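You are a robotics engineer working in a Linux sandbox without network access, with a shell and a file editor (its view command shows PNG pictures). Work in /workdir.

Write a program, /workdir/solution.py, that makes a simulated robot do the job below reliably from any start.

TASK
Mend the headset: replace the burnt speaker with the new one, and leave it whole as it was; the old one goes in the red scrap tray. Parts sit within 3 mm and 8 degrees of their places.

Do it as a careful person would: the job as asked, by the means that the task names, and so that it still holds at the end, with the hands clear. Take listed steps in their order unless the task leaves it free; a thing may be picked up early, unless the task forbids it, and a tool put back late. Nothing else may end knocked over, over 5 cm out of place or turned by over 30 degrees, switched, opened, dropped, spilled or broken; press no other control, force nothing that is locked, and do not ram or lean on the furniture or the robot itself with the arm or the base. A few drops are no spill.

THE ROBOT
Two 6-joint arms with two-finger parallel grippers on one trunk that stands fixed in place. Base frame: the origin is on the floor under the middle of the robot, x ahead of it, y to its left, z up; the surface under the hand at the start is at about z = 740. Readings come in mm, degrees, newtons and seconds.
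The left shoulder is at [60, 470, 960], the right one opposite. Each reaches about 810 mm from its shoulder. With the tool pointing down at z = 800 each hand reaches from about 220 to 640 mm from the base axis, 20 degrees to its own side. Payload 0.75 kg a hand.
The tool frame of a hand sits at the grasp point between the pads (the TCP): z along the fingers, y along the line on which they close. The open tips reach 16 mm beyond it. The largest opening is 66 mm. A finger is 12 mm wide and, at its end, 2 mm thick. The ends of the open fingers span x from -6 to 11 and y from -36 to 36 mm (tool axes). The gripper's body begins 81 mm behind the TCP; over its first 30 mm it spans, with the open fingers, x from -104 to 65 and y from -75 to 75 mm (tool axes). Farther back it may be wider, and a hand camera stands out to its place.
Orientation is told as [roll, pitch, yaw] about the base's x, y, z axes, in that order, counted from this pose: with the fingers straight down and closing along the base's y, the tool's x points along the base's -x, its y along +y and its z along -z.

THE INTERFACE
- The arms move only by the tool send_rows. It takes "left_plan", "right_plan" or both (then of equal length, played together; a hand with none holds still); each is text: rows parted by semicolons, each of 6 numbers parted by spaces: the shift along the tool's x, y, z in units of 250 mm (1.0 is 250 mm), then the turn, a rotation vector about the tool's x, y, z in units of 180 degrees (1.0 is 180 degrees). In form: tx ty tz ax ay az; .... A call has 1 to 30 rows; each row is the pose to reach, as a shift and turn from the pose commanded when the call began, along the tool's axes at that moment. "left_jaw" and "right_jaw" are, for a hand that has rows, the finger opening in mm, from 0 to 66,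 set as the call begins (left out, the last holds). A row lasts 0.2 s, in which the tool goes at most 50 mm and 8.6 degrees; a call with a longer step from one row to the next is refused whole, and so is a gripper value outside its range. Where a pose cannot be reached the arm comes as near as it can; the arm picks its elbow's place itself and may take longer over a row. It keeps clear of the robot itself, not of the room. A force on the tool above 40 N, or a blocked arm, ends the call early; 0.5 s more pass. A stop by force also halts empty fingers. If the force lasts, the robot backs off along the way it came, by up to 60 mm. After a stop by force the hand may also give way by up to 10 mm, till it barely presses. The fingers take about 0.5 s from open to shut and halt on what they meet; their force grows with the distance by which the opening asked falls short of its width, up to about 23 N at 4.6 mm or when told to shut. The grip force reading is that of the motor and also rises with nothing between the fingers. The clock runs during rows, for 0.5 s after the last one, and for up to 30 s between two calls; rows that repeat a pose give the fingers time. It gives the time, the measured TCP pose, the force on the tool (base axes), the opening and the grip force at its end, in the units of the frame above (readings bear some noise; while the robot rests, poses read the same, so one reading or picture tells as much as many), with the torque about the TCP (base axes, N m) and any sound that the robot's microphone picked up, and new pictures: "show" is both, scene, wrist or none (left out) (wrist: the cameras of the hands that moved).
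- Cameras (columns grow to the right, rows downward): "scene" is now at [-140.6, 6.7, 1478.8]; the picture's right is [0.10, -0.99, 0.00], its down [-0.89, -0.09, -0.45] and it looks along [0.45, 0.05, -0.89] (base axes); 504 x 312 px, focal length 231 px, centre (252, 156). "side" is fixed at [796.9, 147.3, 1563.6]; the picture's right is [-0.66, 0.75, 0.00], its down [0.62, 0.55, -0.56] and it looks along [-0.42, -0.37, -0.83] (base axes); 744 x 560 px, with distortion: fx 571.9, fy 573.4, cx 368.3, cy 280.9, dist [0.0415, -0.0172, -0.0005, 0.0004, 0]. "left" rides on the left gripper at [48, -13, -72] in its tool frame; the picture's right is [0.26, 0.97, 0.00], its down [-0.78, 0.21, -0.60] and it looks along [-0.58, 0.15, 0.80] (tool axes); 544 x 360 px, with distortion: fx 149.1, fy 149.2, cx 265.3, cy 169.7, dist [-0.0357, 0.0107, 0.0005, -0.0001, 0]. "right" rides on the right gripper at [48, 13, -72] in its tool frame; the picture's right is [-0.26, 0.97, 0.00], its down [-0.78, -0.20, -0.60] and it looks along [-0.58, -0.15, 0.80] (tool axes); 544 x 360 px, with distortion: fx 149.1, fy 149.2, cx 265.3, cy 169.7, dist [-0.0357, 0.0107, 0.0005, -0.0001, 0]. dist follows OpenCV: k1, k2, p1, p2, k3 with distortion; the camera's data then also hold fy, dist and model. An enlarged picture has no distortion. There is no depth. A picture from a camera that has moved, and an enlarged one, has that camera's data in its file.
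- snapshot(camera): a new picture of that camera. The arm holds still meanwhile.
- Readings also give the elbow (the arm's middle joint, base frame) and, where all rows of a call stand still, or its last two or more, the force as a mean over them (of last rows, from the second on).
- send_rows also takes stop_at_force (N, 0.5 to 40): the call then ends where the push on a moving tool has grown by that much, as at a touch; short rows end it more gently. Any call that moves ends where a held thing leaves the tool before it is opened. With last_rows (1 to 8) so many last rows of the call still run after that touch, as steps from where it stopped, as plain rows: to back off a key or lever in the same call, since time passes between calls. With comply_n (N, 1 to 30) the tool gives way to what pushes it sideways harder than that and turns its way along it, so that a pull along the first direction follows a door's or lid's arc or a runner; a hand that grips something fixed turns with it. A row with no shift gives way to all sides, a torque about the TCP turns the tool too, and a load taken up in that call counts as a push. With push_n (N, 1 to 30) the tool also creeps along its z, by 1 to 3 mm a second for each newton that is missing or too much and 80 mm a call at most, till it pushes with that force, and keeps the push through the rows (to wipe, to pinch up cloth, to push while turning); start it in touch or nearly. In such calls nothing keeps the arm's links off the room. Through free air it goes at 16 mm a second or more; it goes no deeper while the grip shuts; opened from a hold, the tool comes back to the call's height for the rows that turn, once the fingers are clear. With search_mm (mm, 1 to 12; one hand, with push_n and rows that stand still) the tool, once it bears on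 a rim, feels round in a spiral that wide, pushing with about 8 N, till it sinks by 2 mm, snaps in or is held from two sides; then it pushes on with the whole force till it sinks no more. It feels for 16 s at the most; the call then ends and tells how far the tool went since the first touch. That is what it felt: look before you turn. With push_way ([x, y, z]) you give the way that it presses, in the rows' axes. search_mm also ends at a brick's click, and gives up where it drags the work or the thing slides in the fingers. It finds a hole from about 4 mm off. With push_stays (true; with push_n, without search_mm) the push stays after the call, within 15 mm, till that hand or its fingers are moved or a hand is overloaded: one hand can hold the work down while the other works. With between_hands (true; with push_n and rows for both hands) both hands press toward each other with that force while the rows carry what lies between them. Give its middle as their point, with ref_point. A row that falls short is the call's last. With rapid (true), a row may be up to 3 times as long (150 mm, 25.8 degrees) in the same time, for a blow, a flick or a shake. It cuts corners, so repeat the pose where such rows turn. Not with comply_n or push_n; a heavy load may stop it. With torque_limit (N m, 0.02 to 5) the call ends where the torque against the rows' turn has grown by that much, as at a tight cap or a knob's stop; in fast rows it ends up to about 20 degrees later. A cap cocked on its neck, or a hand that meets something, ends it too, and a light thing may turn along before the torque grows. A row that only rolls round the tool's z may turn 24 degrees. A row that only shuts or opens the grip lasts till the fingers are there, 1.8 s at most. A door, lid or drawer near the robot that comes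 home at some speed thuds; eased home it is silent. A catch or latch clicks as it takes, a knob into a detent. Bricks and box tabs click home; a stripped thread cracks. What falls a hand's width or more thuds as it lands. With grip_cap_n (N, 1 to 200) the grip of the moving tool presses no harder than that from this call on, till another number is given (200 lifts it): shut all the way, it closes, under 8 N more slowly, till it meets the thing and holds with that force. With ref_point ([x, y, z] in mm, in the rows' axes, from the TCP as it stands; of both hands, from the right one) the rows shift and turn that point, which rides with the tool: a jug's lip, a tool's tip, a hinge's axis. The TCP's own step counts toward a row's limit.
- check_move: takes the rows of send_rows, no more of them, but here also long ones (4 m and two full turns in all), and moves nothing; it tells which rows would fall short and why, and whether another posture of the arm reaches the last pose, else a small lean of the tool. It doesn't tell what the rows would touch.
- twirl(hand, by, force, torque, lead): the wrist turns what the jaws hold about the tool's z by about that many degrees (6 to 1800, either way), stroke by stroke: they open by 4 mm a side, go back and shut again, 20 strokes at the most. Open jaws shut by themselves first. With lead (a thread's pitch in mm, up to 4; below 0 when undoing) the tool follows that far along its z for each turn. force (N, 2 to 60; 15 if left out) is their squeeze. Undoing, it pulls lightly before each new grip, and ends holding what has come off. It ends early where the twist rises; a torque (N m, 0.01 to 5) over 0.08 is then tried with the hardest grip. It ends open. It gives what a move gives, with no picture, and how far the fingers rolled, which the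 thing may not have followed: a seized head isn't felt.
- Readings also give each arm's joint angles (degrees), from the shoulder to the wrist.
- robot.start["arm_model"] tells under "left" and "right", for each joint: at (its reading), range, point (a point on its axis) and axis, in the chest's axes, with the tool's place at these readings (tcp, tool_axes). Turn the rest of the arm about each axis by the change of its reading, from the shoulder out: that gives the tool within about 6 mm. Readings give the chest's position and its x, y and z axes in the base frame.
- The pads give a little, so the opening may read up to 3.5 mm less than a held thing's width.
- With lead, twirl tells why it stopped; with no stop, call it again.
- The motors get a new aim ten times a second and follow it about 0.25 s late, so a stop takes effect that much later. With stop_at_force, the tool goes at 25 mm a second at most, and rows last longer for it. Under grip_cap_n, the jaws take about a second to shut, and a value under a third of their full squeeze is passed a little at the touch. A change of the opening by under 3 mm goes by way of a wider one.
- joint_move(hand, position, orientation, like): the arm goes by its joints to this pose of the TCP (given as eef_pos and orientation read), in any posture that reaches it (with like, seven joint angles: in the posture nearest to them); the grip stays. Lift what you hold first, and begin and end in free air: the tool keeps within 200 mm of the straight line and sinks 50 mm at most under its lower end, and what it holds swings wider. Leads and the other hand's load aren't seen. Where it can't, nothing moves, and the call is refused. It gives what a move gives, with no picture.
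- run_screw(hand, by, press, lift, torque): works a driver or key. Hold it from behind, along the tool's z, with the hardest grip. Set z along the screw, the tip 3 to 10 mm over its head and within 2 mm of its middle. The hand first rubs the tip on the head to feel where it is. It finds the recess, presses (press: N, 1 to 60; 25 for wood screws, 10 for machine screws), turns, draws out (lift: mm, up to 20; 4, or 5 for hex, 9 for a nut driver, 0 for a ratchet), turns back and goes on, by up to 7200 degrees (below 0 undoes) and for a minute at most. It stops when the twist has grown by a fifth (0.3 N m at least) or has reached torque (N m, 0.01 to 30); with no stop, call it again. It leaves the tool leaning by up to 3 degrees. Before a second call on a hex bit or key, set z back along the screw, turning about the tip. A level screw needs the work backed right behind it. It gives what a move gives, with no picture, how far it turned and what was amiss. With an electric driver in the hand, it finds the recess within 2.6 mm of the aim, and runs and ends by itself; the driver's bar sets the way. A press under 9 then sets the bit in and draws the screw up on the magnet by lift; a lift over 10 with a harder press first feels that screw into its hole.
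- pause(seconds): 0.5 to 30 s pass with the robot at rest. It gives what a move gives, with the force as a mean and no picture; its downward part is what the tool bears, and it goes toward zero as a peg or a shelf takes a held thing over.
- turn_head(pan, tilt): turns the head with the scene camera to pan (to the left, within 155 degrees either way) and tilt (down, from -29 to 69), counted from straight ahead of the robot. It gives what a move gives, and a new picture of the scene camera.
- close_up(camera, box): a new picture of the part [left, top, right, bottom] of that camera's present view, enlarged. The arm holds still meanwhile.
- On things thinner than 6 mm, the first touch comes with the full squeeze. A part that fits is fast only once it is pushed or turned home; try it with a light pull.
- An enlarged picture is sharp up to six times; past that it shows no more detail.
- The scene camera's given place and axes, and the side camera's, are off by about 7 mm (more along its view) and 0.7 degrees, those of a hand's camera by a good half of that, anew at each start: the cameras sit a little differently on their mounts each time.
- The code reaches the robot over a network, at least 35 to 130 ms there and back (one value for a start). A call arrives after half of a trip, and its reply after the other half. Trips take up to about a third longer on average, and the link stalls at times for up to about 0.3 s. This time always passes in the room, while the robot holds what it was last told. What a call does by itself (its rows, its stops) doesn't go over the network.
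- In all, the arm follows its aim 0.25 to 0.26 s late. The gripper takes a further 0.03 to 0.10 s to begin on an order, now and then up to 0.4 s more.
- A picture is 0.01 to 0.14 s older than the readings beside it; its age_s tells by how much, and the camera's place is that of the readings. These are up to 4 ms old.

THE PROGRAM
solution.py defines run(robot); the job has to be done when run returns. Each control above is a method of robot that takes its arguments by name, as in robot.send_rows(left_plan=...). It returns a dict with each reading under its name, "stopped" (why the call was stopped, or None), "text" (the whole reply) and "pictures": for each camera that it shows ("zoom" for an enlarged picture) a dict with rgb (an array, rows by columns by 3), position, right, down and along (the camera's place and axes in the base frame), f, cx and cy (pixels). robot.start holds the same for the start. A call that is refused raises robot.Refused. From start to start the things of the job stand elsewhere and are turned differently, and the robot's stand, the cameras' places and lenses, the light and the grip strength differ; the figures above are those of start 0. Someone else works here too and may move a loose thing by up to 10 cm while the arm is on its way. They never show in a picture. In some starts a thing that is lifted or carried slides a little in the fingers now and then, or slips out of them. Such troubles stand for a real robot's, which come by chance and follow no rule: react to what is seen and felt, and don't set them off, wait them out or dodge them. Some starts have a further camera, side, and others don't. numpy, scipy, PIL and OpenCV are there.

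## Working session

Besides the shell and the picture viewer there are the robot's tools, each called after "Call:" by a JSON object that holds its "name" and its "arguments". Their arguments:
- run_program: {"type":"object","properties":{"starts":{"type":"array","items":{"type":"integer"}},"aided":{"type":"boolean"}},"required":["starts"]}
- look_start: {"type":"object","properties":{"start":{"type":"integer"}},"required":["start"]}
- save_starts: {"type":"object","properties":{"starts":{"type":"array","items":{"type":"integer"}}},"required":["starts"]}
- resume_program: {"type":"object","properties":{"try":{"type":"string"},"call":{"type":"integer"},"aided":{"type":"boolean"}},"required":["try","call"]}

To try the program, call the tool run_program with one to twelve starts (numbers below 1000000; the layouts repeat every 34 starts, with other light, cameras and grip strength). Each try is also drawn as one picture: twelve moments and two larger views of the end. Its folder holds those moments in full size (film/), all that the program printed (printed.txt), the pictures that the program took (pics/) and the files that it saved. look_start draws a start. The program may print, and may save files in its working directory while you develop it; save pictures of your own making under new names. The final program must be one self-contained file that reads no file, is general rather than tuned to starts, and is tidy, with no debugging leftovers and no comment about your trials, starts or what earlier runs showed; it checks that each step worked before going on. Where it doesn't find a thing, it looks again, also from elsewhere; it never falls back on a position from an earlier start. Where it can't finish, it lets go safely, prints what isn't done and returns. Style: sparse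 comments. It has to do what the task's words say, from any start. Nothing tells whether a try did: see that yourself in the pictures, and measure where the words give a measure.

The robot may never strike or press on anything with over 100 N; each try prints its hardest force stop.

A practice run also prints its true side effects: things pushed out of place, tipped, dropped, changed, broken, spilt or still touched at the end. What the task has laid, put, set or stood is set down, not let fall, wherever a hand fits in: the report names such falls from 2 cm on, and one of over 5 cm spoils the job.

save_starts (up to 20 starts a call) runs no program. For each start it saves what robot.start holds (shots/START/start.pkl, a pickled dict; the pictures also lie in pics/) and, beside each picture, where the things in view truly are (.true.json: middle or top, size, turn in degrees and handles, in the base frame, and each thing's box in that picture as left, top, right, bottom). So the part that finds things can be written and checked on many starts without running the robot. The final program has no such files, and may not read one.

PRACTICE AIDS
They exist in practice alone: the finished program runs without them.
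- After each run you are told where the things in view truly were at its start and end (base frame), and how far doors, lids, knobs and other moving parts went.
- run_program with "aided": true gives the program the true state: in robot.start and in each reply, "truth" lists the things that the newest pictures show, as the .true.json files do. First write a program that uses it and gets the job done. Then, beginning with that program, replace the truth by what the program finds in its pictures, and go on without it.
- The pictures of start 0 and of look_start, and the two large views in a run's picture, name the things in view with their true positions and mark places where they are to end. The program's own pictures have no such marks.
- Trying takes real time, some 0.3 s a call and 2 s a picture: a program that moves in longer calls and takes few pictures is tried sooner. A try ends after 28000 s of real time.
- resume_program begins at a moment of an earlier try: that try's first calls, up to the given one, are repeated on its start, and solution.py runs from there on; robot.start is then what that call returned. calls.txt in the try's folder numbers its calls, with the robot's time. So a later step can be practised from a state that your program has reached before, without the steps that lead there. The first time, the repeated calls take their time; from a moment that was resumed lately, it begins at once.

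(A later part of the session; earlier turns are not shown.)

```bash
cd /workdir && cat src/b_board.py src/d_parts.py src/e_plan.py
```

```text
# ---------------------------------------------------------------- the board

BOARD_MIDDLE = vec(29, -18, BOARD_Z)
BOARD_SIZE = vec(290, 600)
LABEL = vec(-65.94, -1.29, BOARD_Z + .2)
RACK = vec(134.4, 116.3, 763.3)
OTHER_CUP = vec(0, -138, 0)
FLAT_EDGES = np.concatenate([rectangle(BOARD_MIDDLE, BOARD_SIZE, 0, (100, 50)),
                             rectangle(LABEL, (17.5, 63), 1.92, (20, 6), -1)])
# Things that stand in the way are upright cylinders: x, y, radius and top.
HEADSET = np.array([(0, 0, 50, 760), (0, -138, 50, 795), (48, 0, 12, 772), (48, -138, 12, 772)]
                   + [(x, -69 + s * y, 16, 793) for s in (-1, 1)
                      for x, y in ((76, 69), (96, 68), (116, 62), (134, 52), (149, 38), (159, 21), (163, 0))], float)
RACK_BLOCKS = np.array([(RACK[0], RACK[1] + y, 13, RACK[2]) for y in range(-60, 61, 10)])


def hidden(P, eye, blocks):
    """Which of these points the cylinders hide from the eye."""
    P = P[:, None]
    sight = (eye - P)[..., :2] * ((blocks[:, 3] - P[..., 2]) / (eye[2] - P[..., 2])).clip(0)[..., None]
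    away = blocks[:, :2] - P[..., :2]
    t = ((away * sight).sum(-1) / ((sight * sight).sum(-1) + 1e-6)).clip(0, 1)
    return (np.linalg.norm(away - sight * t[..., None], axis=-1) < blocks[:, 2] + 2).any(1)


def on_board(P):
    return (abs(P[..., :2] - BOARD_MIDDLE[:2]) < BOARD_SIZE / 2).all(-1)


def board_edges(view, blocks):
    """The edges that have a strip of board in sight beside them: its own, the label's and the rack's."""
    rack = rectangle(RACK, (22.6, 143.6), 0, (24, 4), -1)
    facing = ((view.p - rack[:, 0]) * rack[:, 2]).sum(1) < 0
    rack[facing, 0] += -.5 * rack[facing, 2] + UP * (BOARD_Z - RACK[2])
    edges = np.r_[FLAT_EDGES, rack]
    ok = view.shows(view.project(edges[:, 0])) & ~hidden(edges[:, 0], view.p, blocks)
    ok[:len(FLAT_EDGES)] &= ~hidden(FLAT_EDGES[:, 0], view.p, RACK_BLOCKS)
    if not ok.any():
        return edges[ok]
    uv, n = view.normals(edges[ok])
    beside = view.on_plane(uv - 4 * n, BOARD_Z)
    return edges[ok][on_board(beside) & ~hidden(beside, view.p, np.r_[blocks, RACK_BLOCKS - (0, 0, 4, 0)])]


def match_board(view, blocks, span):
    """Pair the board's edges with the picture: their points, where they were seen, and the weighted normals."""
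    edges = board_edges(view, blocks)
    uv, n = view.normals(edges)
    seen, drop = find_steps(blueness(view.rgb), uv, n, span)
    inside, outside = sample(view.rgb, seen - 3 * n), sample(view.rgb, seen + 3 * n)
    ok = (drop > 12) & view.shows(seen) & is_board(inside) & (blueness(outside) < .5 * blueness(inside))
    # The shadow at the foot of the rack blurs that edge.
    n[(abs(edges[:, 0] - RACK + 12 * UP) < (13, 74, 2)).all(1)] *= .35
    return edges[ok, 0], seen[ok], n[ok]


def fit_board(place, blocks, x, mean, info, spans):
    """Fit x so that the view place(x) shows the board; gives x, its information and how many edges agree."""
    for span in spans:
        P, seen, n = match_board(place(x), blocks, span)
        if len(P) < 12:
            return mean, info, 0

        def miss(y):
            return ((place(y).project(P) - seen) * n).sum(1)
        x, H = robust_fit(miss, x, mean, info, span / 5, max(.8, span / 3), 4)
    return x, H, int((abs(miss(x)) < .6).sum())


def search_board(place, blocks, mean, cov):
    """Like fit_board, from a poor guess."""
    view = place(mean)
    image = cv2.GaussianBlur(is_board(view.rgb).astype(np.float32), (0, 0), 3)
    edges = board_edges(view, blocks)[::2]
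    if len(edges) < 6:
        return mean, np.linalg.inv(cov), 0
    uv, n = view.normals(edges)
    _, J = jacobian(lambda y: place(y).project(edges[:, 0]), mean)
    steps = np.random.default_rng(0).multivariate_normal(0 * mean, cov, 2500)
    steps[0] = 0
    uv = uv + np.einsum('pij,tj->tpi', J, steps)
    score = ((sample(image, uv - 5 * n) - sample(image, uv + 5 * n)) * view.shows(uv)).sum(1)
    fits = [fit_board(place, blocks, mean + steps[k], mean, np.linalg.inv(cov), (14, 9, 5, 3, 2))
            for k in np.argsort(-score)[:5]]
    return max(fits, key=lambda fit: fit[2])


def overhead(view, middle, half, z, scale=1.):
    """The plane at height z as seen from above, where it is seen, and the place of each of its pixels."""
    xs, ys = (np.arange(-h, h, 1 / scale) + m for h, m in zip(half, middle))
    P = np.stack(np.broadcast_arrays(xs[:, None], ys[None], z), -1)
    uv = view.project(P)
    return sample(view.rgb, uv), view.shows(uv), P


def find_board(view):
    """The board's frame in the robot's, and the head's view in the board's frame; or None."""
    rgb, seen, P = overhead(view, (450, 0), (450, 700), BOARD_Z, .5)
    blue = cv2.morphologyEx((is_board(rgb) & seen).astype(np.uint8), cv2.MORPH_OPEN, np.ones((3, 3)))
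    for bridge in (1, 9, 17, 29):
        joined = cv2.morphologyEx(blue, cv2.MORPH_CLOSE, np.ones((bridge, bridge)))
        _, labels, stats, _ = cv2.connectedComponentsWithStats(joined)
        if len(stats) < 2:
            return None
        inside = labels == 1 + stats[1:, cv2.CC_STAT_AREA].argmax()
        middle, size, yaw = cv2.minAreaRect(P[inside][:, :2].astype(np.float32))
        if abs(np.sort(size) - BOARD_SIZE).max() > 60:
            continue
        fits = []
        for turn in (0, 180):
            R0 = rot([0, 0, yaw + turn + 90 * (size[0] > size[1])])
            p0 = vec(*middle, BOARD_Z) - R0 @ BOARD_MIDDLE

            def place(x):
                R = rot([0, 0, x[2]]) @ R0
                return view.at(R.T @ (view.p + x[3:6] - p0 - vec(x[0], x[1], 0)), R.T @ rot(x[6:]) @ view.R)
            doubt = vec(15, 15, 2, 5, 5, 5, .5, .5, .5)
            x, _, agree = search_board(place, HEADSET, np.zeros(9), np.diag(doubt ** 2))
            fits.append((agree, p0 + vec(x[0], x[1], 0), rot([0, 0, x[2]]) @ R0, place(x)))
        agree, origin, axes, placed = max(fits, key=lambda fit: fit[0])
        if agree > 120:
            return Pose(origin, axes), placed
    return None


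# ---------------------------------------------------------------- the look of the parts

ANY, DARK, RED, ORANGE, BLUE = (0, 0, 0), (0, 0, -1), (1, -1, 0), (1, 0, -1), (0, -2, 2)
SPOKES = circle(0, 1, 72)[:, 0]
CORNERS = 23. * np.array([(1, 1, 0), (-1, 1, 0), (-1, -1, 0), (1, -1, 0)])
RACK_HOLES = np.outer((-60, -20, 20, 60), (0, 1, 0))
GRILLE = np.array([n * heading(90 + 360 * k / n) for n in (6, 12, 18) for k in range(n)])
PIN_GRIP = 6.
Solid = collections.namedtuple('Solid', 'profile tint hollow at', defaults=(ANY, False, HERE))
Lines = collections.namedtuple('Lines', 'edges tint', defaults=(ANY,))
Circles = collections.namedtuple('Circles', 'radius z middles tint', defaults=(np.zeros((1, 3)), ANY))

# A shape lists turned solids (corners r, z about the part's middle) and circles on them, the upper ones first.
ARC = SPOKES[:19:2, :2]
CUSHION = np.r_[(ARC ** .64 * (8.15, 14) + (35.85, -1))[2:], ARC ** .72 * (-8.15, 13) + (35.85, 0), [(43.8, 4)]]
PAD = [Solid(CUSHION, ANY, True),
       Solid(np.concatenate([CUSHION] + [ARC ** .5 * (s, -12.5) + (35.85, -.5) for s in (-8.15, 8.15)]), ANY, True)]
PAD_ON_CUP = [Solid(np.r_[CUSHION, [(27.5, .5)]], ANY, True)]
SCREEN = [Solid([(27.25, 3.5), (27.25, -3.3)], RED)]
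GASKET = [Solid([(23.2, 3.5), (23.1, -3.6), (16.65, 2.5), (16.65, 3.4)], ORANGE, True)]
SPEAKER = [Circles(7.55, 6.6), Circles(17.4, 7), Solid([(18.2, 6.55), (20, 5.3), (19.9, -.9)])]
PIN, HELD_PIN = ([Circles(3.82, z + 9.4), Solid([(3.85, z + 9.4), (4.45, z + 8.6), (4.42, z + .5)]),
                  Solid([(1.95, z + .5), (1.9, z - 7.9), (1, z - 9.35)])] for z in (0, -PIN_GRIP))
LAID, FLIPPED = Pose(vec(-5, 0, 0), rot([0, 90, 0])), Pose(5 * UP, rot([0, 180, 0]))
LYING_PIN, FLIPPED_PIN = ([PIN[k]._replace(at=at) for k in order] for at, order in ((LAID, (1, 2)), (FLIPPED, (2, 1))))
PLATE = [Circles(1.33, 6, GRILLE), Solid([(25.25, 5.75), (25.5, -3.4)]), Circles(3, -3.45, CORNERS),
         Solid([(39.05, -3.75), (39.05, -5.6)], BLUE)]
RACK_TOP = [Circles(3.15, 0, RACK_HOLES), Circles(2.35, -1.2, RACK_HOLES, DARK),
            Lines(rectangle((0, 0, 0), (22, 142), 0, (100, 12)))]
CUP = [Circles(2.25, -.3, CORNERS), Circles(28.05, 0), Circles(41.5, 0)]
CUP_BODY = [Solid([(43, 0), (43, -10)])]
CRADLE = [Solid([(46.85, 4.5), (46.85, -4.5)], ORANGE)]


def pin_heads(middles):
    return [Circles(3.82, 9.4, middles)] + [PIN[1]._replace(at=shifted(HERE, p)) for p in middles]


def silhouette(solid, view):
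    """The outline of a solid, seen in the frame of its part; it is then covered in the view."""
    profile, view = np.array(solid.profile, float), view.within(solid.at)
    rings, middle = SPOKES[:, None] * profile[:, :1] + UP * profile[:, 1:], UP * profile[:, 1].mean()
    points = rings.reshape(-1, 3)
    lines = [points[cv2.convexHull(np.float32(view.project(points)), returnPoints=False)[:, 0]]]
    if solid.hollow:
        sight = profile @ (1, 1j) - (SPOKES @ view.p + 1j * view.p[2])[:, None]
        angle = np.angle(sight / sight.mean(1, keepdims=True)) * np.sign((view.p - middle)[2])
        lines.append(rings[np.arange(len(rings)), angle.argmin(1)])
    edges, outlines = [], []
    for line, out in zip(lines, ((1, 1, 1), (-1, -1, 0))):
        line = line[np.arange(-1, len(line))]
        uv = view.project(line)
        way = np.r_[0, np.linalg.norm(np.diff(uv, axis=0), axis=1).cumsum()]
        count = int(np.clip(way[-1] / 5, 12, 80))
        at = (np.arange(count) + .5) * way[-1] / count
        P, ahead = (np.transpose([np.interp(at + d, way, c) for c in line.T]) for d in (0, .01))
        edge = np.stack([P, unit(ahead - P), unit((P - middle) * out)], 1)[view.shows(view.project(P))]
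        edges.append(edge @ solid.at.R.T + np.outer((1, 0, 0), solid.at.p))
        outlines.append(uv.round().astype(np.int32))
    cv2.fillPoly(view.free, outlines, 0)
    cv2.polylines(view.free, outlines, True, 0, 2)
    return np.concatenate(edges)


def trace(shape, view, pose, front=()):
    """The edges of a part that the parts in front leave in view (in its own frame), and their tints."""
    free = view.free.copy()
    for pieces, at in list(front) + [(shape, pose)]:
        found, local = [], view.within(at)
        local.free = free
        for piece in pieces:
            if isinstance(piece, Solid):
                edges = silhouette(piece, local)
            elif isinstance(piece, Lines):
                edges = piece.edges[local.shows(local.project(piece.edges[:, 0]))]
            else:
                count = int(np.clip(piece.radius * view.scale(at.p) * 1.2, 6, 72))
                edges = np.tile(circle(UP * piece.z, piece.radius, count), (len(piece.middles), 1, 1))
                edges[:, 0] += np.repeat(piece.middles, count, 0)
                edges = edges[local.shows(local.project(edges[:, 0])) & (local.p[2] > piece.z + 5)]
            found.append((edges, np.tile(vec(*piece.tint), (len(edges), 1))))
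    return [np.concatenate(part) for part in zip(*found)]


def moved(pose, x):
    return Pose(pose.p + x[:3], rot(x[3:]) @ pose.R)


def scan(shape, view, pose, steps, grain, front=()):
    """How well the picture matches the part after each of these small moves."""
    edges, tints = trace(shape, view, pose, front)
    if len(edges) < 10:
        return np.zeros(len(steps))
    keep = np.linspace(0, len(edges) - 1, min(len(edges), 120)).astype(int)
    n = view.within(pose).normals(edges[keep])[1]
    uv, J = jacobian(lambda x: view.within(moved(pose, x)).project(edges[keep, 0]), np.zeros(6))
    uv = uv + np.moveaxis(J @ steps.T, -1, 0)
    blur = max(.7, .4 * grain * view.scale(pose.p))
    image = view.tones(round(blur * 2) / 2)
    drop = contrast(sample(image, uv - 1.3 * blur * n) - sample(image, uv + 1.3 * blur * n), tints[keep])
    return (np.tanh(drop / .25) * view.shows(uv)).sum(1) / max(len(keep), 30)


def settle(shape, view, pose, doubt, x, front=()):
    """Fit a part to the picture from the move x on; gives its pose and the share of its edges that were found."""
    info, scale = np.diag(doubt ** -2), view.scale(pose.p)
    for span in np.maximum(vec(1.6, 1, .6, .4) * scale, 1.5):
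        edges, tints = trace(shape, view, moved(pose, x), front)
        if len(edges) < 15:
            return pose, 0.
        uv, n = view.within(moved(pose, x)).normals(edges)
        seen, drop = find_steps(view.tones(0), uv, n, span, max(1, span / 6), tints)
        ok = (drop > .06) & view.shows(seen)
        if ok.sum() < 8:
            return pose, 0.

        def miss(y):
            return ((view.within(moved(pose, y)).project(edges[ok, 0]) - seen[ok]) * n[ok]).sum(1)
        x, _ = robust_fit(miss, x, 0 * x, info, span / 3, max(.5, span / 5) * np.sqrt(ok.sum() / 20), 3)
    return moved(pose, x), (abs(miss(x)) < max(.8, .25 * scale)).sum() / len(edges)


def grid(reach, grain):
    axes = [np.linspace(-r, r, 2 * int(round(r / g)) + 1) * (r > g / 2) for r, g in zip(reach, grain)]
    return np.stack(np.meshgrid(*axes), -1).reshape(-1, len(reach))


def peaks(steps, score, count, apart):
    for _ in range(count):
        best = steps[score.argmax()]
        yield best
        score = np.where(np.linalg.norm(steps - best, axis=1) < apart, -1, score)


def fit(shape, view, pose, doubt, front=(), grain=None):
    """Like settle, from a guess that is off by up to twice the doubt (mm and degrees)."""
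    doubt = vec(*doubt)
    side = max(1., doubt[:2].max() / 3)
    steps = grid(2 * doubt, grain or (side, side, 4, 90, 90, 4))
    score = scan(shape, view, pose, steps, side, front) - .005 * ((steps / doubt) ** 2).sum(1)
    fits = []
    for x in peaks(steps, score, 3, 2.5 * side):
        fits.append(settle(shape, view, pose, doubt, x, front))
        if fits[-1][1] > .85:
            break
    return max(fits, key=lambda result: result[1])


def ground(P):
    return np.where(on_board(P), BOARD_Z, TABLE_Z)


def resting(P, height):
    """The ways in which a part may lie there: flat, or tipped over the board's edge."""
    yield Pose(vec(P[0], P[1], ground(P) + height / 2), np.eye(3))
    out = abs(P[:2] - BOARD_MIDDLE[:2]) - BOARD_SIZE / 2
    if -20 < out.max() < 35:
        k = out.argmax()
        axis = np.cross(UP, np.eye(3)[k] * np.sign(P[k] - BOARD_MIDDLE[k]))
        for tilt in (18, 38):
            yield Pose(vec(P[0], P[1], TABLE_Z + height / 2 + tilt / 6), rot(axis * tilt))


def toned(part, view, pose, steps=np.zeros((1, 3))):
    """After each of these shifts, whether the picture is white there if the part is, and not if it is dark."""
    ring = (SPOKES[::6] * part.radius * .72 + UP * (part.height / 2 if part.lie is None else 1.5)) @ pose.R.T + pose.p
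    rgb = sample(view.rgb, view.project(ring + steps[:, None]))
    return part.tone * (np.quantile(2 * rgb.min(-1) - rgb.max(-1), .3, 1) - 85) >= 0


def search(part, view, poses):
    """Where the picture may show the part, within 20 mm of these poses, with the share of its edges found there."""
    shifts, found = grid((20, 20, 0, 0, 0, 0), (2.5,) * 6), []
    for pose in poses:
        if view.shows(view.project(pose.p)) and view.scale(pose.p) > .45:
            steps = shifts[toned(part, view, pose, shifts[:, :3])]
            for turned in part.turned(pose) * (len(steps) > 0):
                score = scan(part.shape, view, turned, steps, 2.5)
                found.append((score.max(), moved(turned, steps[score.argmax()])))
    best = []
    for _, pose in sorted(found, key=lambda result: -result[0]):
        if len(best) < 14 and sum(norm(view.project(pose.p) - view.project(p)) < 6 for p, _ in best) < 3:
            best.append(pose)
    return [fit(part.shape, view, pose, part.doubt(2.5)) for pose in best]


def find_tray(view, middle, half):
    """The middle of the tray's floor and how sure that is."""
    rgb, seen, P = overhead(view, middle, np.add(half, 50), BOARD_Z + 9, .5)
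    votes = np.where(rgb[..., 0] > 1.7 * rgb[..., 1:].max(-1) + 25, 1, -1) * seen.astype(np.float32)
    offsets, best = grid((66, 66), (2, 2)), (0, None)
    for yaw in range(0, 90, 10):
        square = abs(offsets @ rot([0, 0, yaw])[:2, :2]).max(1).reshape(67, 67)
        kernel = ((square < 44) * 1. - ((square > 48) & (square < 58))).astype(np.float32)
        score = cv2.filter2D(votes, -1, kernel / abs(kernel).sum(), borderType=cv2.BORDER_CONSTANT)
        if score.max() > best[0]:
            best = score.max(), P.reshape(-1, 3)[score.argmax()]
    if best[0] < .4:
        return None, 0
    floor = ground(best[1]) + 4
    return view.on_plane(view.project(best[1]), floor + 5)[0] - 5 * UP, best[0]


# ---------------------------------------------------------------- choosing a grip

class Part:
    """A part of the headset. Its pose is that of its middle, which seat counts from the cup's face.

    It goes in by depth, from within so much of a point that is ahead of its place, as seen from the hand.
    The fingers open to opening, and take it with their tips hold over its middle.
    A match with a picture is fair or good by the share of edges found. Its forms stand in for it while it is upset.
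    """
    snaps, spins, within, ahead, turns = False, False, .8, 0, (0,)
    tone, fair, good, forms, lie = 0, .54, .83, (), None

    def __init__(self, name, shape, radius, height, seat, depth, width, opening, hold, **traits):
        self.name, self.shape, self.radius, self.height, self.seat, self.depth = name, shape, radius, height, seat, depth
        self.width, self.opening, self.hold = width, opening, hold
        self.pose, self.where, self.tugs, self.upset = Pose(UP * CUP_Z + seat, np.eye(3)), 'cup', 0, None
        vars(self).update(traits)

    def like(self, **traits):
        other = copy.copy(self)
        vars(other).update(traits)
        return other

    def turned(self, pose):
        return [Pose(pose.p, pose.R @ rot([0, 0, turn])) for turn in self.turns]

    def doubt(self, aside):
        return vec(aside, aside, 3, 8, 8, 15 if len(self.turns) > 1 else .1)

    def rim(self, pose=None, margin=0):
        p, R = pose or self.pose
        return np.concatenate([SPOKES[::6] * (self.radius + margin) + UP * s * self.height / 2
                               for s in (-1, 1)]) @ R.T + p

    def block(self):
        return [*self.pose.p[:2], self.radius, self.rim()[:, 2].max()]


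CUP_Z = 767.
YAWS = np.arange(0, 360, 10)
LEANS = np.arange(-24, 37, 4)
Grip = collections.namedtuple('Grip', 'cost hand held goal')


def hand_points(gap):
    points = [(65, y, -88) for y in (-30, 0, 30)] + [(-104, y, -97) for y in (-40, 0, 40)]
    points += [(x, y, -97) for x in (-30, 30) for y in (-75, 75)]
    for d in (0, 3, 6, 9, 14, 22, 32, 44, 56):
        section = [(4.9 + .2 * d, 0), (-4.9 - .36 * d, 0), (0, 0), (4.9 + .2 * d, 2 + .44 * d),
                   (-4.9 - .36 * d, 2 + .44 * d), (0, 2 + .44 * d)]
        points += [(x, s * (gap / 2 + y), -d) for x, y in section for s in (-1, 1)]
    return np.array(points, float)


def holds(part):
    """Ways to hold a level part: the fingertips' places and turns about its middle (kind by yaw), and their costs."""
    is_pin = part.shape is PIN
    sides = (-36, 36) if part.radius > 40 else (0,) if part.lie is None else (0, -2.5, 2.5)
    p, R, cost = [], [], []
    for lean, side, ahead in itertools.product(LEANS, sides, (-3, -1.5, 0, 1.5, 3, 4.5) if is_pin else (0,)):
        sin, cos = np.sin(np.radians(lean)), np.cos(np.radians(lean))
        off_pad = abs(ahead * cos - 3 * sin) * is_pin
        if off_pad < 3.6:
            p.append(vec(ahead, side, part.hold + 3.5 * abs(sin) * (not is_pin)))
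            R.append(tool(0, lean))
            cost.append(((lean - (16 if is_pin else 4)) / 14) ** 2 + (off_pad / 1.8) ** 2 + abs(side) * (part.radius < 40))
    turns = np.array([rot([0, 0, yaw]) for yaw in YAWS])
    return np.einsum('yij,kj->kyi', turns, p), np.einsum('yij,kjl->kyil', turns, R), np.array(cost)[:, None]


def crowding(part, p, R, blocks):
    """The cost of how near the hand comes to other things in these poses."""
    points = np.concatenate([hand_points(part.opening), hand_points(part.width)[12:40]])
    P = (p[..., None, :] + points @ np.swapaxes(R, -1, -2)).astype(np.float32)
    low = (P[..., 2] - ground(P)).min(-1)
    clear = np.full(p.shape[:-1], 9.)
    for x, y, radius, top in blocks[np.linalg.norm(blocks[:, :2] - p[0, 0, :2], axis=1) < blocks[:, 2] + 170]:
        gap = np.maximum(np.hypot(P[..., 0] - x, P[..., 1] - y) - radius, 2 * (P[..., 2] - top))
        clear = np.minimum(clear, gap.min(-1))
    return ((4 - clear).clip(0) / 1.7) ** 2 + 30 * (1 - clear).clip(0) + 30 * (.3 - low).clip(0)


def strain(hand, p, R):
    """The cost of these poses to the arm: a long reach, a wrist that is twisted far, or one that is hardly bent."""
    arm = p - R[..., 2] * WRIST - hand.shoulder()
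    reach = np.linalg.norm(arm, axis=-1)
    twist = np.degrees(np.arccos((unit(arm[..., :2]) * -unit(R[..., :2, 0])).sum(-1).clip(-1, 1)))
    pitch = np.arcsin(arm[..., 2:] / reach[..., None]) - np.arccos((reach[..., None] / ARM).clip(0, 1))
    forearm = unit(arm * (1, 1, 0)) * np.cos(pitch) + UP * np.sin(pitch)
    bend = np.degrees(np.arccos((forearm * R[..., 2]).sum(-1).clip(-1, 1)))
    return (((reach - 540).clip(0) / 18) ** 2 + 3 * (reach - 588).clip(0) + (twist / 90) ** 2 + (twist - 150).clip(0)
            + ((32 - bend).clip(0) / 6) ** 2)


def efforts(hands, part, pose, blocks):
    """For each hand, the cost of each hold on the part in this pose."""
    p, R, cost = holds(part)
    tilt = level(pose.R)[0]
    p, R = p @ tilt.T + pose.p, tilt @ R
    slant = np.degrees(np.arccos(-R[..., 2, 2].clip(-1, 1)))
    cost = cost / 2 + crowding(part, p, R, blocks) + ((slant - 25).clip(0) / 8) ** 2 + (8 * R[..., 2, 1]) ** 2
    return np.array([cost + strain(hand, p, R) for hand in hands])


def askew(part, period):
    """For a part that must be taken one way, the cost of each yaw of the hand."""
    return 0 if part.lie is None else (wrap(YAWS - level(part.pose.R)[1] - part.lie, period) / 9) ** 2


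def choose(hands, part, goal, here, there):
    """The cheapest grip that suits both ends of a carry; the goal is turned to suit it, if the part spins."""
    p, R, _ = holds(part)
    yaw = level(part.pose.R)[1]
    turns = wrap(YAWS) if part.spins else [wrap(level(goal.R)[1] - yaw)]
    total = np.stack([here + np.roll(there, -int(round(turn / 10)), -1) + abs(turn) / 120 for turn in turns], -1)
    for index in np.argsort(total, axis=None)[:60]:
        h, kind, k, t = np.unravel_index(index, total.shape)
        held = inverse(compose(Pose(np.zeros(3), rot([0, 0, -yaw])), Pose(p[kind, k], R[kind, k])))
        end = Pose(goal.p, level(goal.R)[0] @ rot([0, 0, yaw + turns[t]]))
        if all(hands[h].solve(*compose(pose, inverse(held))) is not None for pose in (part.pose, end)):
            return Grip(total[h, kind, k, t], hands[h], held, end)
    return Grip(np.inf, None, None, None)
```

```bash
cd /workdir && sed -n 1,470p src/f_job.py
```

```text
# ---------------------------------------------------------------- the job

# How far (mm and degrees) a known thing may seem off after a long move, and after a short one.
WIDE, NARROW = vec(3, 3, 3, 2, 2, 2.5), vec(.8, .8, .8, .5, .5, .6)
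STAND_OFF = 20.


class Lost(Trouble):
    def __str__(self):
        return 'a part is not in the fingers, or not where it was thought to be'


class Job:
    def __init__(self, robot):
        self.robot = robot
        self.hands = [Hand(robot, side) for side in ('left', 'right')]
        self.cup, self.rack = Pose(UP * CUP_Z, np.eye(3)), Pose(RACK, np.eye(3))
        self.pad = Part('ear pad', PAD, 44, 26, 13 * UP, 13, 16, 32, 2, snaps=True, tone=-1, fair=.4, good=.63)
        self.screen = Part('dust screen', SCREEN, 27.5, 7, 10 * UP, 6, 55, 66, -1.8, snaps=True)
        self.pins = [Part('pin', PIN, 4.5, 19, corner + 2.5 * UP, 9.7, 9, 18, 3.7, snaps=True, spins=True,
                          tone=1, fair=.58, good=.93, within=.6)
                     for corner in CORNERS]
        self.plate = Part('plate', PLATE, 39, 12, 6 * UP, 10.5, 51, 62, 0, turns=(0, -60, 60), within=.6)
        self.gasket = Part('gasket', GASKET, 23, 7, 7 * UP, 4.5, 46, 57, -1.5, ahead=.9)
        self.old = Part('burnt speaker', SPEAKER, 20, 14, UP, 6, 40, 51, 1.2, spins=True, tone=-1)
        self.new = Part('new speaker', SPEAKER, 20, 14, UP, 6, 40, 51, 1.2, spins=True, tone=1)
        self.new.where = 'unknown'
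        for pin in self.pins:
            pin.forms = [pin.like(shape=LYING_PIN, height=9, hold=-3.7, snaps=False, spins=False, lie=0,
                                  turns=range(0, 360, 30)),
                         pin.like(shape=FLIPPED_PIN, height=9, hold=-2, snaps=False)]
        self.parts = [self.pad, self.screen, *self.pins, self.plate, self.gasket, self.old, self.new]
        self.head = self.head_turn = self.tray = self.holding = self.held = self.last_place = None
        self.slots, self.perch, self.searches = {}, vec(1, 1, 14), 0

    # ------------------------------------------------------------ what is where

    def seat(self, part):
        return shifted(self.cup, part.seat)

    def slot(self, pin):
        return shifted(self.rack, RACK_HOLES[self.slots[pin]])

    def things(self, but=None):
        blocks = [(*self.cup.p[:2], 41.5, self.cup.p[2])]
        if self.tray is not None:
            blocks += [(*(self.tray + 50 * u)[:2], 9, self.tray[2] + 16) for u in SPOKES[::3]]
        for part in self.parts:
            if part is self.plate and part is not but:
                x, y, _, top = part.block()
                blocks += [(x, y, 25.5, top), (x, y, 39, top - 9.5)]
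            elif part is not but and part.where not in ('unknown', 'upset'):
                blocks.append(part.block())
        return np.r_[HEADSET, blocks]

    def blocks(self, but=None):
        return np.r_[self.things(but), RACK_BLOCKS]

    def look(self, hand, afresh=False):
        """Let the hand learn where it is; if in doubt, first from higher up, where it sees more."""
        def look():
            return hand.look(self.things(self.holding), self.holding and self.holding.rim(self.held))
        view, (p, R) = look(), hand.pose()
        if (afresh or hand.agree < AGREED) and p[2] < 850:
            hand.go(vec(*p[:2], 880), R, straight=True)
            look()
            self.rack = Pose(RACK + UP, np.eye(3))
            self.set_cup(Pose(UP * (CUP_Z + 2), np.eye(3)))
            hand.go(p + 10 * UP, R)
            view = look()
        return view

    def set_cup(self, pose):
        self.cup = pose
        for part in self.parts:
            if part.where in ('cup', 'rack'):
                part.pose = self.seat(part) if part.where == 'cup' else self.slot(part)

    def see_cup(self, view, doubt, front=()):
        """Measure the cup by its face, or by the plate on it."""
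        front = list(front)
        for part in self.parts:
            if part.where == 'cup' and part is not self.plate:
                front.append((part.shape[:2] if part in self.pins else part.shape, part.pose))
            elif part.where == 'cup':
                pose, share = fit(PLATE, view, part.pose, doubt, front)
                pose = shifted(pose, -part.seat)
                break
        else:
            pose, share = fit(CUP, view, self.cup, doubt, front)
        if share > .5:
            self.set_cup(pose)
        return share > .5

    def see_cradle(self, view, front):
        pose, share = fit(CRADLE, view, Pose(self.cup.p - self.perch, np.eye(3)), (2.5, 2.5, 2.5, .4, .4, .1),
                          [*front, (CUP_BODY, self.cup)])
        return pose.p if share > .6 else None

    def track_cup(self, view, _, front):
        """Under a wide part the cup is hidden, but the cradle in which it lies is not."""
        cradle = self.see_cradle(view, front)
        if cradle is not None:
            self.set_cup(Pose(cradle + self.perch, self.cup.R))
        return cradle is not None

    def see_rack(self, view, doubt, front=()):
        pins = [pin for pin in self.pins if pin.where == 'rack']
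        shape = pin_heads(RACK_HOLES[[self.slots[pin] for pin in pins]]) + RACK_TOP
        pose, share = fit(shape, view, self.rack, doubt * vec(.7, 1, .7, .4, .4, .4), front)
        if share > .5:
            self.rack = pose
            for pin in pins:
                pin.pose = self.slot(pin)
        return share > .5

    def hole_filled(self, view, pin):
        middle = self.slot(pin).p
        hole, around = (np.median(sample(view.rgb[..., 0], view.project(middle + SPOKES * r))) for r in (1, 3.9))
        return hole > .65 * around

    def rests(self, part, P):
        """The ways in which a part may lie about there: on the cup, against it or beside it; a pin, on anything."""
        if part.radius < 5:
            blocks = self.blocks()
            tops = np.sort(np.r_[ground(P + 20 * SPOKES[::18]), blocks[np.linalg.norm(blocks[:, :2] - P[:2], axis=1) < blocks[:, 2] + 20, 3]])
            for top in tops[np.diff(tops, prepend=0) > 4]:
                yield Pose(vec(P[0], P[1], top + part.height / 2), np.eye(3))
            return
        away = (P - self.cup.p) * (1, 1, 0)
        top = max([other.block()[3] for other in self.parts if other.where == 'cup'] + [self.cup.p[2]])
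        if norm(away) < 45:
            for sunk in (0, 8):
                yield Pose(vec(P[0], P[1], top + part.height / 2 - sunk), np.eye(3))
        if 35 < norm(away) < 45 + part.radius:
            yield Pose(vec(P[0], P[1], (top + BOARD_Z + part.height) / 2), rot(np.cross(UP, unit(away)) * 22))
        if norm(away) > 25 + part.radius:
            yield from resting(P, part.height)

    def plausible(self, part, view, pose):
        """Whether that is no other thing: it stands free, in plain view, and is as white or as dark as the part."""
        others = np.array([HEADSET[1]] + [other.block() for other in self.parts if other is not part and (
            other.where in ('loose', 'rack') or other.where == 'cup' and other.radius == part.radius)])
        others = others[(others[:, 2] < 5) | (part.radius > 5)]
        apart = np.linalg.norm(others[:, :2] - pose.p[:2], axis=1)
        if part.radius < 5:
            tops = view.project(others[:, [0, 1, 3]] - 4.5 * UP)
            apart = np.linalg.norm(tops - view.project(pose.p), axis=1) / view.scale(pose.p)
        plain = view.shows(view.project(part.rim(pose))).mean() > .6 and toned(part, view, pose)[0]
        return (apart > .6 * (others[:, 2] + part.radius)).all() and (plain or part.where != 'unknown')

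    def match(self, part, view, near):
        """Fit a loose part whose tilt and turn are not well known; gives the share of its edges found, and its pose."""
        guesses = [near]
        for p, R in self.rests(part, near.p):
            guesses.append(Pose(view.on_plane(view.project(near.p), p[2])[0], R @ rot([0, 0, level(near.R)[1]])))
        best = 0, near
        for guess in itertools.chain(*zip(*map(part.turned, guesses))):
            pose, share = fit(part.shape, view, guess, part.doubt(4))
            share -= angle_between(pose.R[:, 2], guess.R[:, 2]) / 250
            if share > best[0] + .02 and self.plausible(part, view, pose):
                best = share, pose
            if best[0] > part.good:
                break
        return best

    def identify(self, part, view):
        share, pose = self.match(part, view, part.pose)
        if share > part.fair:
            part.pose = pose
        return share > part.fair

    def hunt(self, forms, view, zoom, middle, half):
        """Search a view for these forms of a part, and check the likeliest places in enlarged pictures."""
        found, tried, results = [], [], [(forms[0].fair, None, None)]
        for form in forms:
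            turn = rot([0, 0, level(form.pose.R)[1]])
            poses = [Pose(p, R @ turn) for cell in grid(half, (40, 40))
                     for p, R in self.rests(form, np.r_[cell + middle[:2], 0])]
            found += [(share, pose) for pose, share in search(form, view, poses)
                      if share > .35 and self.plausible(form, view, pose)]
        for _, pose in sorted(found, key=lambda result: -result[0]):
            if len(tried) < 4 and all(norm(view.project(pose.p) - uv) > 15 * view.scale(pose.p) for uv in tried):
                tried.append(view.project(pose.p))
                close = zoom(forms[0].rim(pose, 12))
                results += [(*self.match(form, close, pose), form) for form in forms]
                if max(result[0] for result in results) > forms[0].good - .08:
                    break
        _, pose, form = max(results, key=lambda result: result[0])
        if form:
            form.pose, form.where = pose, 'loose'
        return form

    def in_cup(self, hand, pin):
        """Whether a loose pin stands in its hole of the cup."""
        view = hand.zoom(pin.rim(self.seat(pin), 26))
        self.see_cup(view, WIDE)
        pose, share = fit(PIN[:2], view, shifted(self.seat(pin), 4 * UP), (.8, .8, 3.5, 6, 6, .1))
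        if share > .62 and toned(pin, view, pose)[0]:
            pin.where, pin.pose = 'loose', pose
            return True
        return False

    def in_hole(self, hand, view, pin):
        """Whether a lost pin stands in its hole, in the rack or in the cup."""
        pin.where, pin.pose = 'rack', self.slot(pin)
        if view.shows(view.project(pin.pose.p)) and self.measure(hand, pin):
            return True
        pin.where = 'unknown'
        return view.shows(view.project(self.seat(pin).p)) and self.in_cup(hand, pin)

    def head_zoom(self, P):
        view = View(self.robot.close_up(camera='scene', box=self.head.box(P))['pictures']['zoom'], self.head.gain)
        return view.at(self.head.p, self.head_turn @ view.R)

    def overviews(self, head=True):
        """Pictures of the whole workplace with a way to enlarge them: from the head, then from the hands."""
        self.withdraw()
        for y in (-200, 110) * head:
            yield self.head_zoom(vec(-25, y, BOARD_Z) + SPOKES * (160, 200, 0)), self.head_zoom
        for hand, y in zip(self.hands[::-1] * 2, (-270, 190, -100, 30)):
            self.travel(hand, self.station(hand, vec(-20, y, 0)))
            yield self.look(hand), hand.zoom

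    def locate(self, part, hand=None):
        """Find the part, right way up or upset: first about its last place, each time from elsewhere."""
        forms, is_pin = [part, *part.forms], part in self.pins

        def found(*field):
            form = self.hunt(forms, *field)
            if form:
                part.where, part.upset = 'loose' if form is part else 'upset', form
            return form
        for form in forms:
            form.where = 'unknown'
        for _ in range(4 * bool(hand)):
            self.searches += 1
            self.travel(hand, self.station(hand, self.last_place + 35 * heading(137 * self.searches), 835))
            view = self.look(hand)
            if is_pin and self.in_hole(hand, view, part) or found(view, hand.zoom, self.last_place, (120, 120)):
                return
        if not any(found(view, zoom, vec(-10, -40, 0), (200, 360)) for view, zoom in self.overviews(not is_pin)):
            raise Trouble('the %s is nowhere to be seen' % part.name)

    def locate_tray(self):
        for view, _ in self.overviews():
            tray, _ = find_tray(view, (0, -40), (200, 400))
            if tray is not None:
                self.tray = tray
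                return
        raise Trouble('the scrap tray is nowhere to be seen')

    def survey(self):
        self.withdraw()
        for pan, tilt in ((0, 60), (0, 50), (15, 55), (-15, 55), (0, 40)):
            view = View(self.robot.turn_head(pan=pan, tilt=tilt)['pictures']['scene'])
            found = find_board(view)
            if found:
                break
        else:
            raise Trouble('the board with the headset is nowhere to be seen')
        board, self.head = found
        self.head_turn = self.head.R @ view.R.T
        for hand in self.hands:
            hand.board = board
        self.locate_tray()
        self.locate(self.new)

    # ------------------------------------------------------------ moving about

    def station(self, hand, P, z=860):
        """A pose high over this place."""
        arm = (P - hand.shoulder()) * (1, 1, 0)
        return Pose((hand.shoulder() + unit(arm) * min(norm(arm), 1400 - z)) * (1, 1, 0) + z * UP, tool(bearing(arm)))

    def withdraw(self, but=None):
        for hand, side in zip(self.hands, (1, -1)):
            if hand.out and hand is not but:
                p, R = hand.pose()
                if p[2] < 850:
                    hand.go(vec(p[0], p[1], 850), R, straight=True)
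                hand.go(*compose(inverse(hand.board), Pose(vec(300, side * 430, 930), tool(-15 * side))))
                hand.out = False

    def enter(self, hand, P):
        """Bring a hand from its rest to the board, and let it learn where it is."""
        self.withdraw(but=hand)
        hand.out = True
        for x, y in ((0, 0), (-50, 0), (30, 60), (30, -60)):
            if not hand.known:
                hand.go(*self.station(hand, vec(x, y, 0), 920))
                if hand.calibrate():
                    self.look(hand)
        if not hand.known:
            raise Trouble('the %s hand does not see the board' % hand.side)
        hand.go(*self.station(hand, P))
        self.look(hand)

    def check_hold(self, hand):
        part = self.holding
        if part:
            part.pose = compose(hand.pose(), self.held)
            self.last_place = part.pose.p
            if hand.dropped or hand.gap < .5 * part.width:
                raise Lost

    def travel(self, hand, pose):
        """Go there over whatever lies between, no higher than need be."""
        if not hand.out:
            self.enter(hand, pose.p)
        start, q = hand.pose(), hand.reach(*pose)
        if norm((pose.p - start.p)[:2]) > 10 or norm(rotvec(pose.R @ start.R.T)) > 12:
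            count = int(max(norm(pose.p - start.p) / 160, abs(q - hand.q).max() / 70)) + 1
            path = [hand.pose(hand.q + (q - hand.q) * t) for t in np.linspace(0, 1, 6 * count + 1)]
            points = hand_points(hand.gap)
            if self.holding:
                points = np.r_[points, self.holding.rim(self.held)]
            P = np.concatenate([points @ R.T + p * (1, 1, 0) for p, R in path])
            blocks = self.blocks(self.holding)
            near = np.linalg.norm(P[:, None, :2] - blocks[:, :2], axis=-1) < blocks[:, 2] + 10
            z = (np.where(near, blocks[:, 3], BOARD_Z + 19).max(1) - P[:, 2]).max() + 13
            if start.p[2] < z - 3:
                self.rise(hand, [z - start.p[2]])
            for p, R in path[6::6]:
                hand.go(vec(*p[:2], max(z, pose.p[2], min(p[2], z + 25))), R)
                self.check_hold(hand)
        if norm(hand.pose().p - pose.p) > 3:
            hand.go(*pose)
            self.check_hold(hand)

    def stand_off(self, hand, pose):
        self.travel(hand, Pose(pose.p + STAND_OFF * hand.slant(*pose), pose.R))

    def close_in(self, hand, target, within, judge=lambda: True):
        """Come down on the target from the stand-off till it is met, as long as judge sees and measures it."""
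        def miss():
            (p, R), now = target(), hand.pose(hand.landed)
            lead = shifted(self.held, -UP * self.holding.height / 2).p if self.holding else 0 * UP
            return p + (R - now.R) @ lead - now.p, norm(rotvec(R @ now.R.T))
        slant, hand.heard = hand.slant(*target()), ''
        for attempt in range(5):
            step, turn = miss()
            if norm((step + STAND_OFF * slant) * (1, 1, .5)) > 2 or turn > 1:
                hand.go(target().p + STAND_OFF * slant, target().R)
            hand.go(target().p + 11 * slant, target().R)
            seen = judge()
            if seen and miss()[1] > 2.5 and attempt < 2:
                continue
            if seen:
                for height in (5, 0):
                    hand.glide(miss()[0] + height * slant)
                seen = judge()
            if seen and norm(miss()[0][:2]) < within * (1 + attempt / 4) or attempt and not seen:
                break
        self.check_hold(hand)
        return seen

    def lower(self, hand, z, step=4, most=4):
        """Go on straight down to that height, or till the hand is held up by most; gives what is left to go."""
        due, led = hand.pose(hand.landed).p[2], 0
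        soft = np.clip(norm((hand.pose().p - hand.shoulder())[:2]) / 560, .5, 1)
        while True:
            left, lag = hand.pose().p[2] - z, hand.pose().p[2] - due
            if left < .8 or lag > most * soft or 'snap' in hand.heard:
                break
            drop = max(left / np.ceil(left / step / soft), 1.2)
            lead = 1.15 * (lag + drop) * (lag > 2.2 * soft)
            hand.glide((led - lead) * hand.give() - drop * UP, loaded=lead + led > 0)
            due, led = due - drop, lead
        self.check_hold(hand)
        return left

    def rise(self, hand, heights):
        p, R = hand.pose()
        for height in heights:
            stuck = hand.go(p + height * UP, R, straight=True)[2] < -11
            self.check_hold(hand)
            if stuck and self.holding and hand.pose().p[2] < p[2] + 10:
                raise Lost

    def work(self, hand, pose, way, limit):
        """Pull (way 1) or push (-1) toward the pose, ever harder, till it is reached or a catch gives."""
        force = 1.
        while force < limit:
            z = hand.pose().p[2]
            if ('pop' if way > 0 else 'snap') in hand.heard or (z - pose.p[2]) * way > -.5:
                break
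            miss = hand.go(vec(*pose.p[:2], z + 1.8 * way), pose.R, force=-way * force)
            force = max(0, force - way * miss[2])
            self.check_hold(hand)
        hand.go(vec(*pose.p[:2], hand.pose().p[2]), pose.R, force=0)
        return force < limit or ('pop' if way > 0 else 'snap') in hand.heard

    # ------------------------------------------------------------ taking and putting

    def plan(self, part, goal):
        here, there = (efforts(self.hands, part, pose, self.blocks(part)) for pose in (part.pose, goal))
        return choose(self.hands, part, goal, here + askew(part, 180), there)

    def plan_swing(self, part, upset):
        """A grip with the tips leaning back, from which the upset part can be swung up."""
        here = efforts(self.hands, upset, upset.pose, self.blocks()) + askew(upset, 360)
        leans = np.degrees(np.arcsin(holds(upset)[1][:, :1, 0, 2]))
        there = ((leans + 20).clip(0) / 6) ** 2 + 0 * here
        if part in self.pins:
            there += efforts(self.hands, part, self.slot(part), self.blocks()).min((1, 2), keepdims=True)
        return choose(self.hands, upset, upset.pose, here, there - there.min())

    def measure(self, hand, part, doubt=WIDE):
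        """Fit the part where it should be, in a close picture."""
        if part.where == 'rack':
            view = hand.zoom(part.rim(margin=26))
            return self.see_rack(view, doubt) and self.hole_filled(view, part)
        if part.where != 'cup':
            in_hole = part in self.pins and norm((part.pose.p - self.seat(part).p)[:2]) < 5 and self.in_cup(hand, part)
            return in_hole or self.identify(part, hand.zoom(part.rim(margin=12)))
        view = hand.zoom(part.rim(margin=26 if part in self.pins else max(48 - part.radius, 12)))
        if part is self.pad:
            pose, share = fit(PAD_ON_CUP, view, part.pose, doubt * (1, 1, 1, 1, 1, .1))
            if share > .45:
                self.set_cup(Pose(shifted(pose, -part.seat).p, self.cup.R))
            return share > .45
        seen = self.see_cup(view, doubt)
        if part is self.plate:
            return seen
        if part in self.pins:
            pose, share = fit(PIN[1:2], view, part.pose, (.6, .6, 1.8 if part.tugs else .4, 1, 1, .1))
        else:
            pose, share = fit(part.shape, view, part.pose, (2, 2, 2, 1.5, 1.5, .1))
        if share > .4:
            part.pose = Pose(pose.p, part.pose.R)
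        return share > .4 and (seen or part not in self.pins)

    def pick(self, part, plan):
        """Take the part as planned and draw it clear; gives the hand and the part's goal."""
        def over():
            p, R = compose(part.pose, inverse(grip.held))
            return Pose(vec(p[0], p[1], part.block()[3] + 3.5), R)
        for _ in range(5):
            grip, before = plan(), part.pose
            hand = grip.hand
            if hand is None or grip.cost > 150:
                raise Trouble('no hand gets at the %s' % part.name)
            self.stand_off(hand, over())
            if abs(hand.gap - part.opening) > 2:
                hand.grip(part.opening)
            self.look(hand)
            if not self.measure(hand, part):
                raise Lost
            if norm(part.pose.p - before.p) < 9 and norm(rotvec(part.pose.R @ before.R.T)) < 7:
                break
        if part.radius > 5:
            self.close_in(hand, over, 1.2)
        elif not self.close_in(hand, over, .9, lambda: self.measure(hand, part, NARROW) or self.measure(hand, part)):
            raise Lost
        # The pad is held best with the inner finger down on the screen.
        deeper = 3 * (part is self.pad and norm((part.pose.p - self.cup.p)[:2]) < 10) + (part.lie is not None)
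        if self.lower(hand, compose(part.pose, inverse(grip.held)).p[2] - deeper) > 2.5 + deeper:
            raise Lost
        if part in self.pins and self.measure(hand, part, 2 * NARROW):
            if abs(compose(inverse(hand.pose()), part.pose).p - grip.held.p)[0] > 2.2:
                raise Lost
        hand.grip(0, 25 if part.snaps else 15, 7)
        if not part.width - 4 < hand.gap < part.width + 3:
            raise Lost
        self.holding, loose = part, part.where == 'loose'
        self.held = compose(inverse(hand.pose()), part.pose)
        caught = part.snaps and norm(part.pose.p - self.seat(part).p) < 7
```

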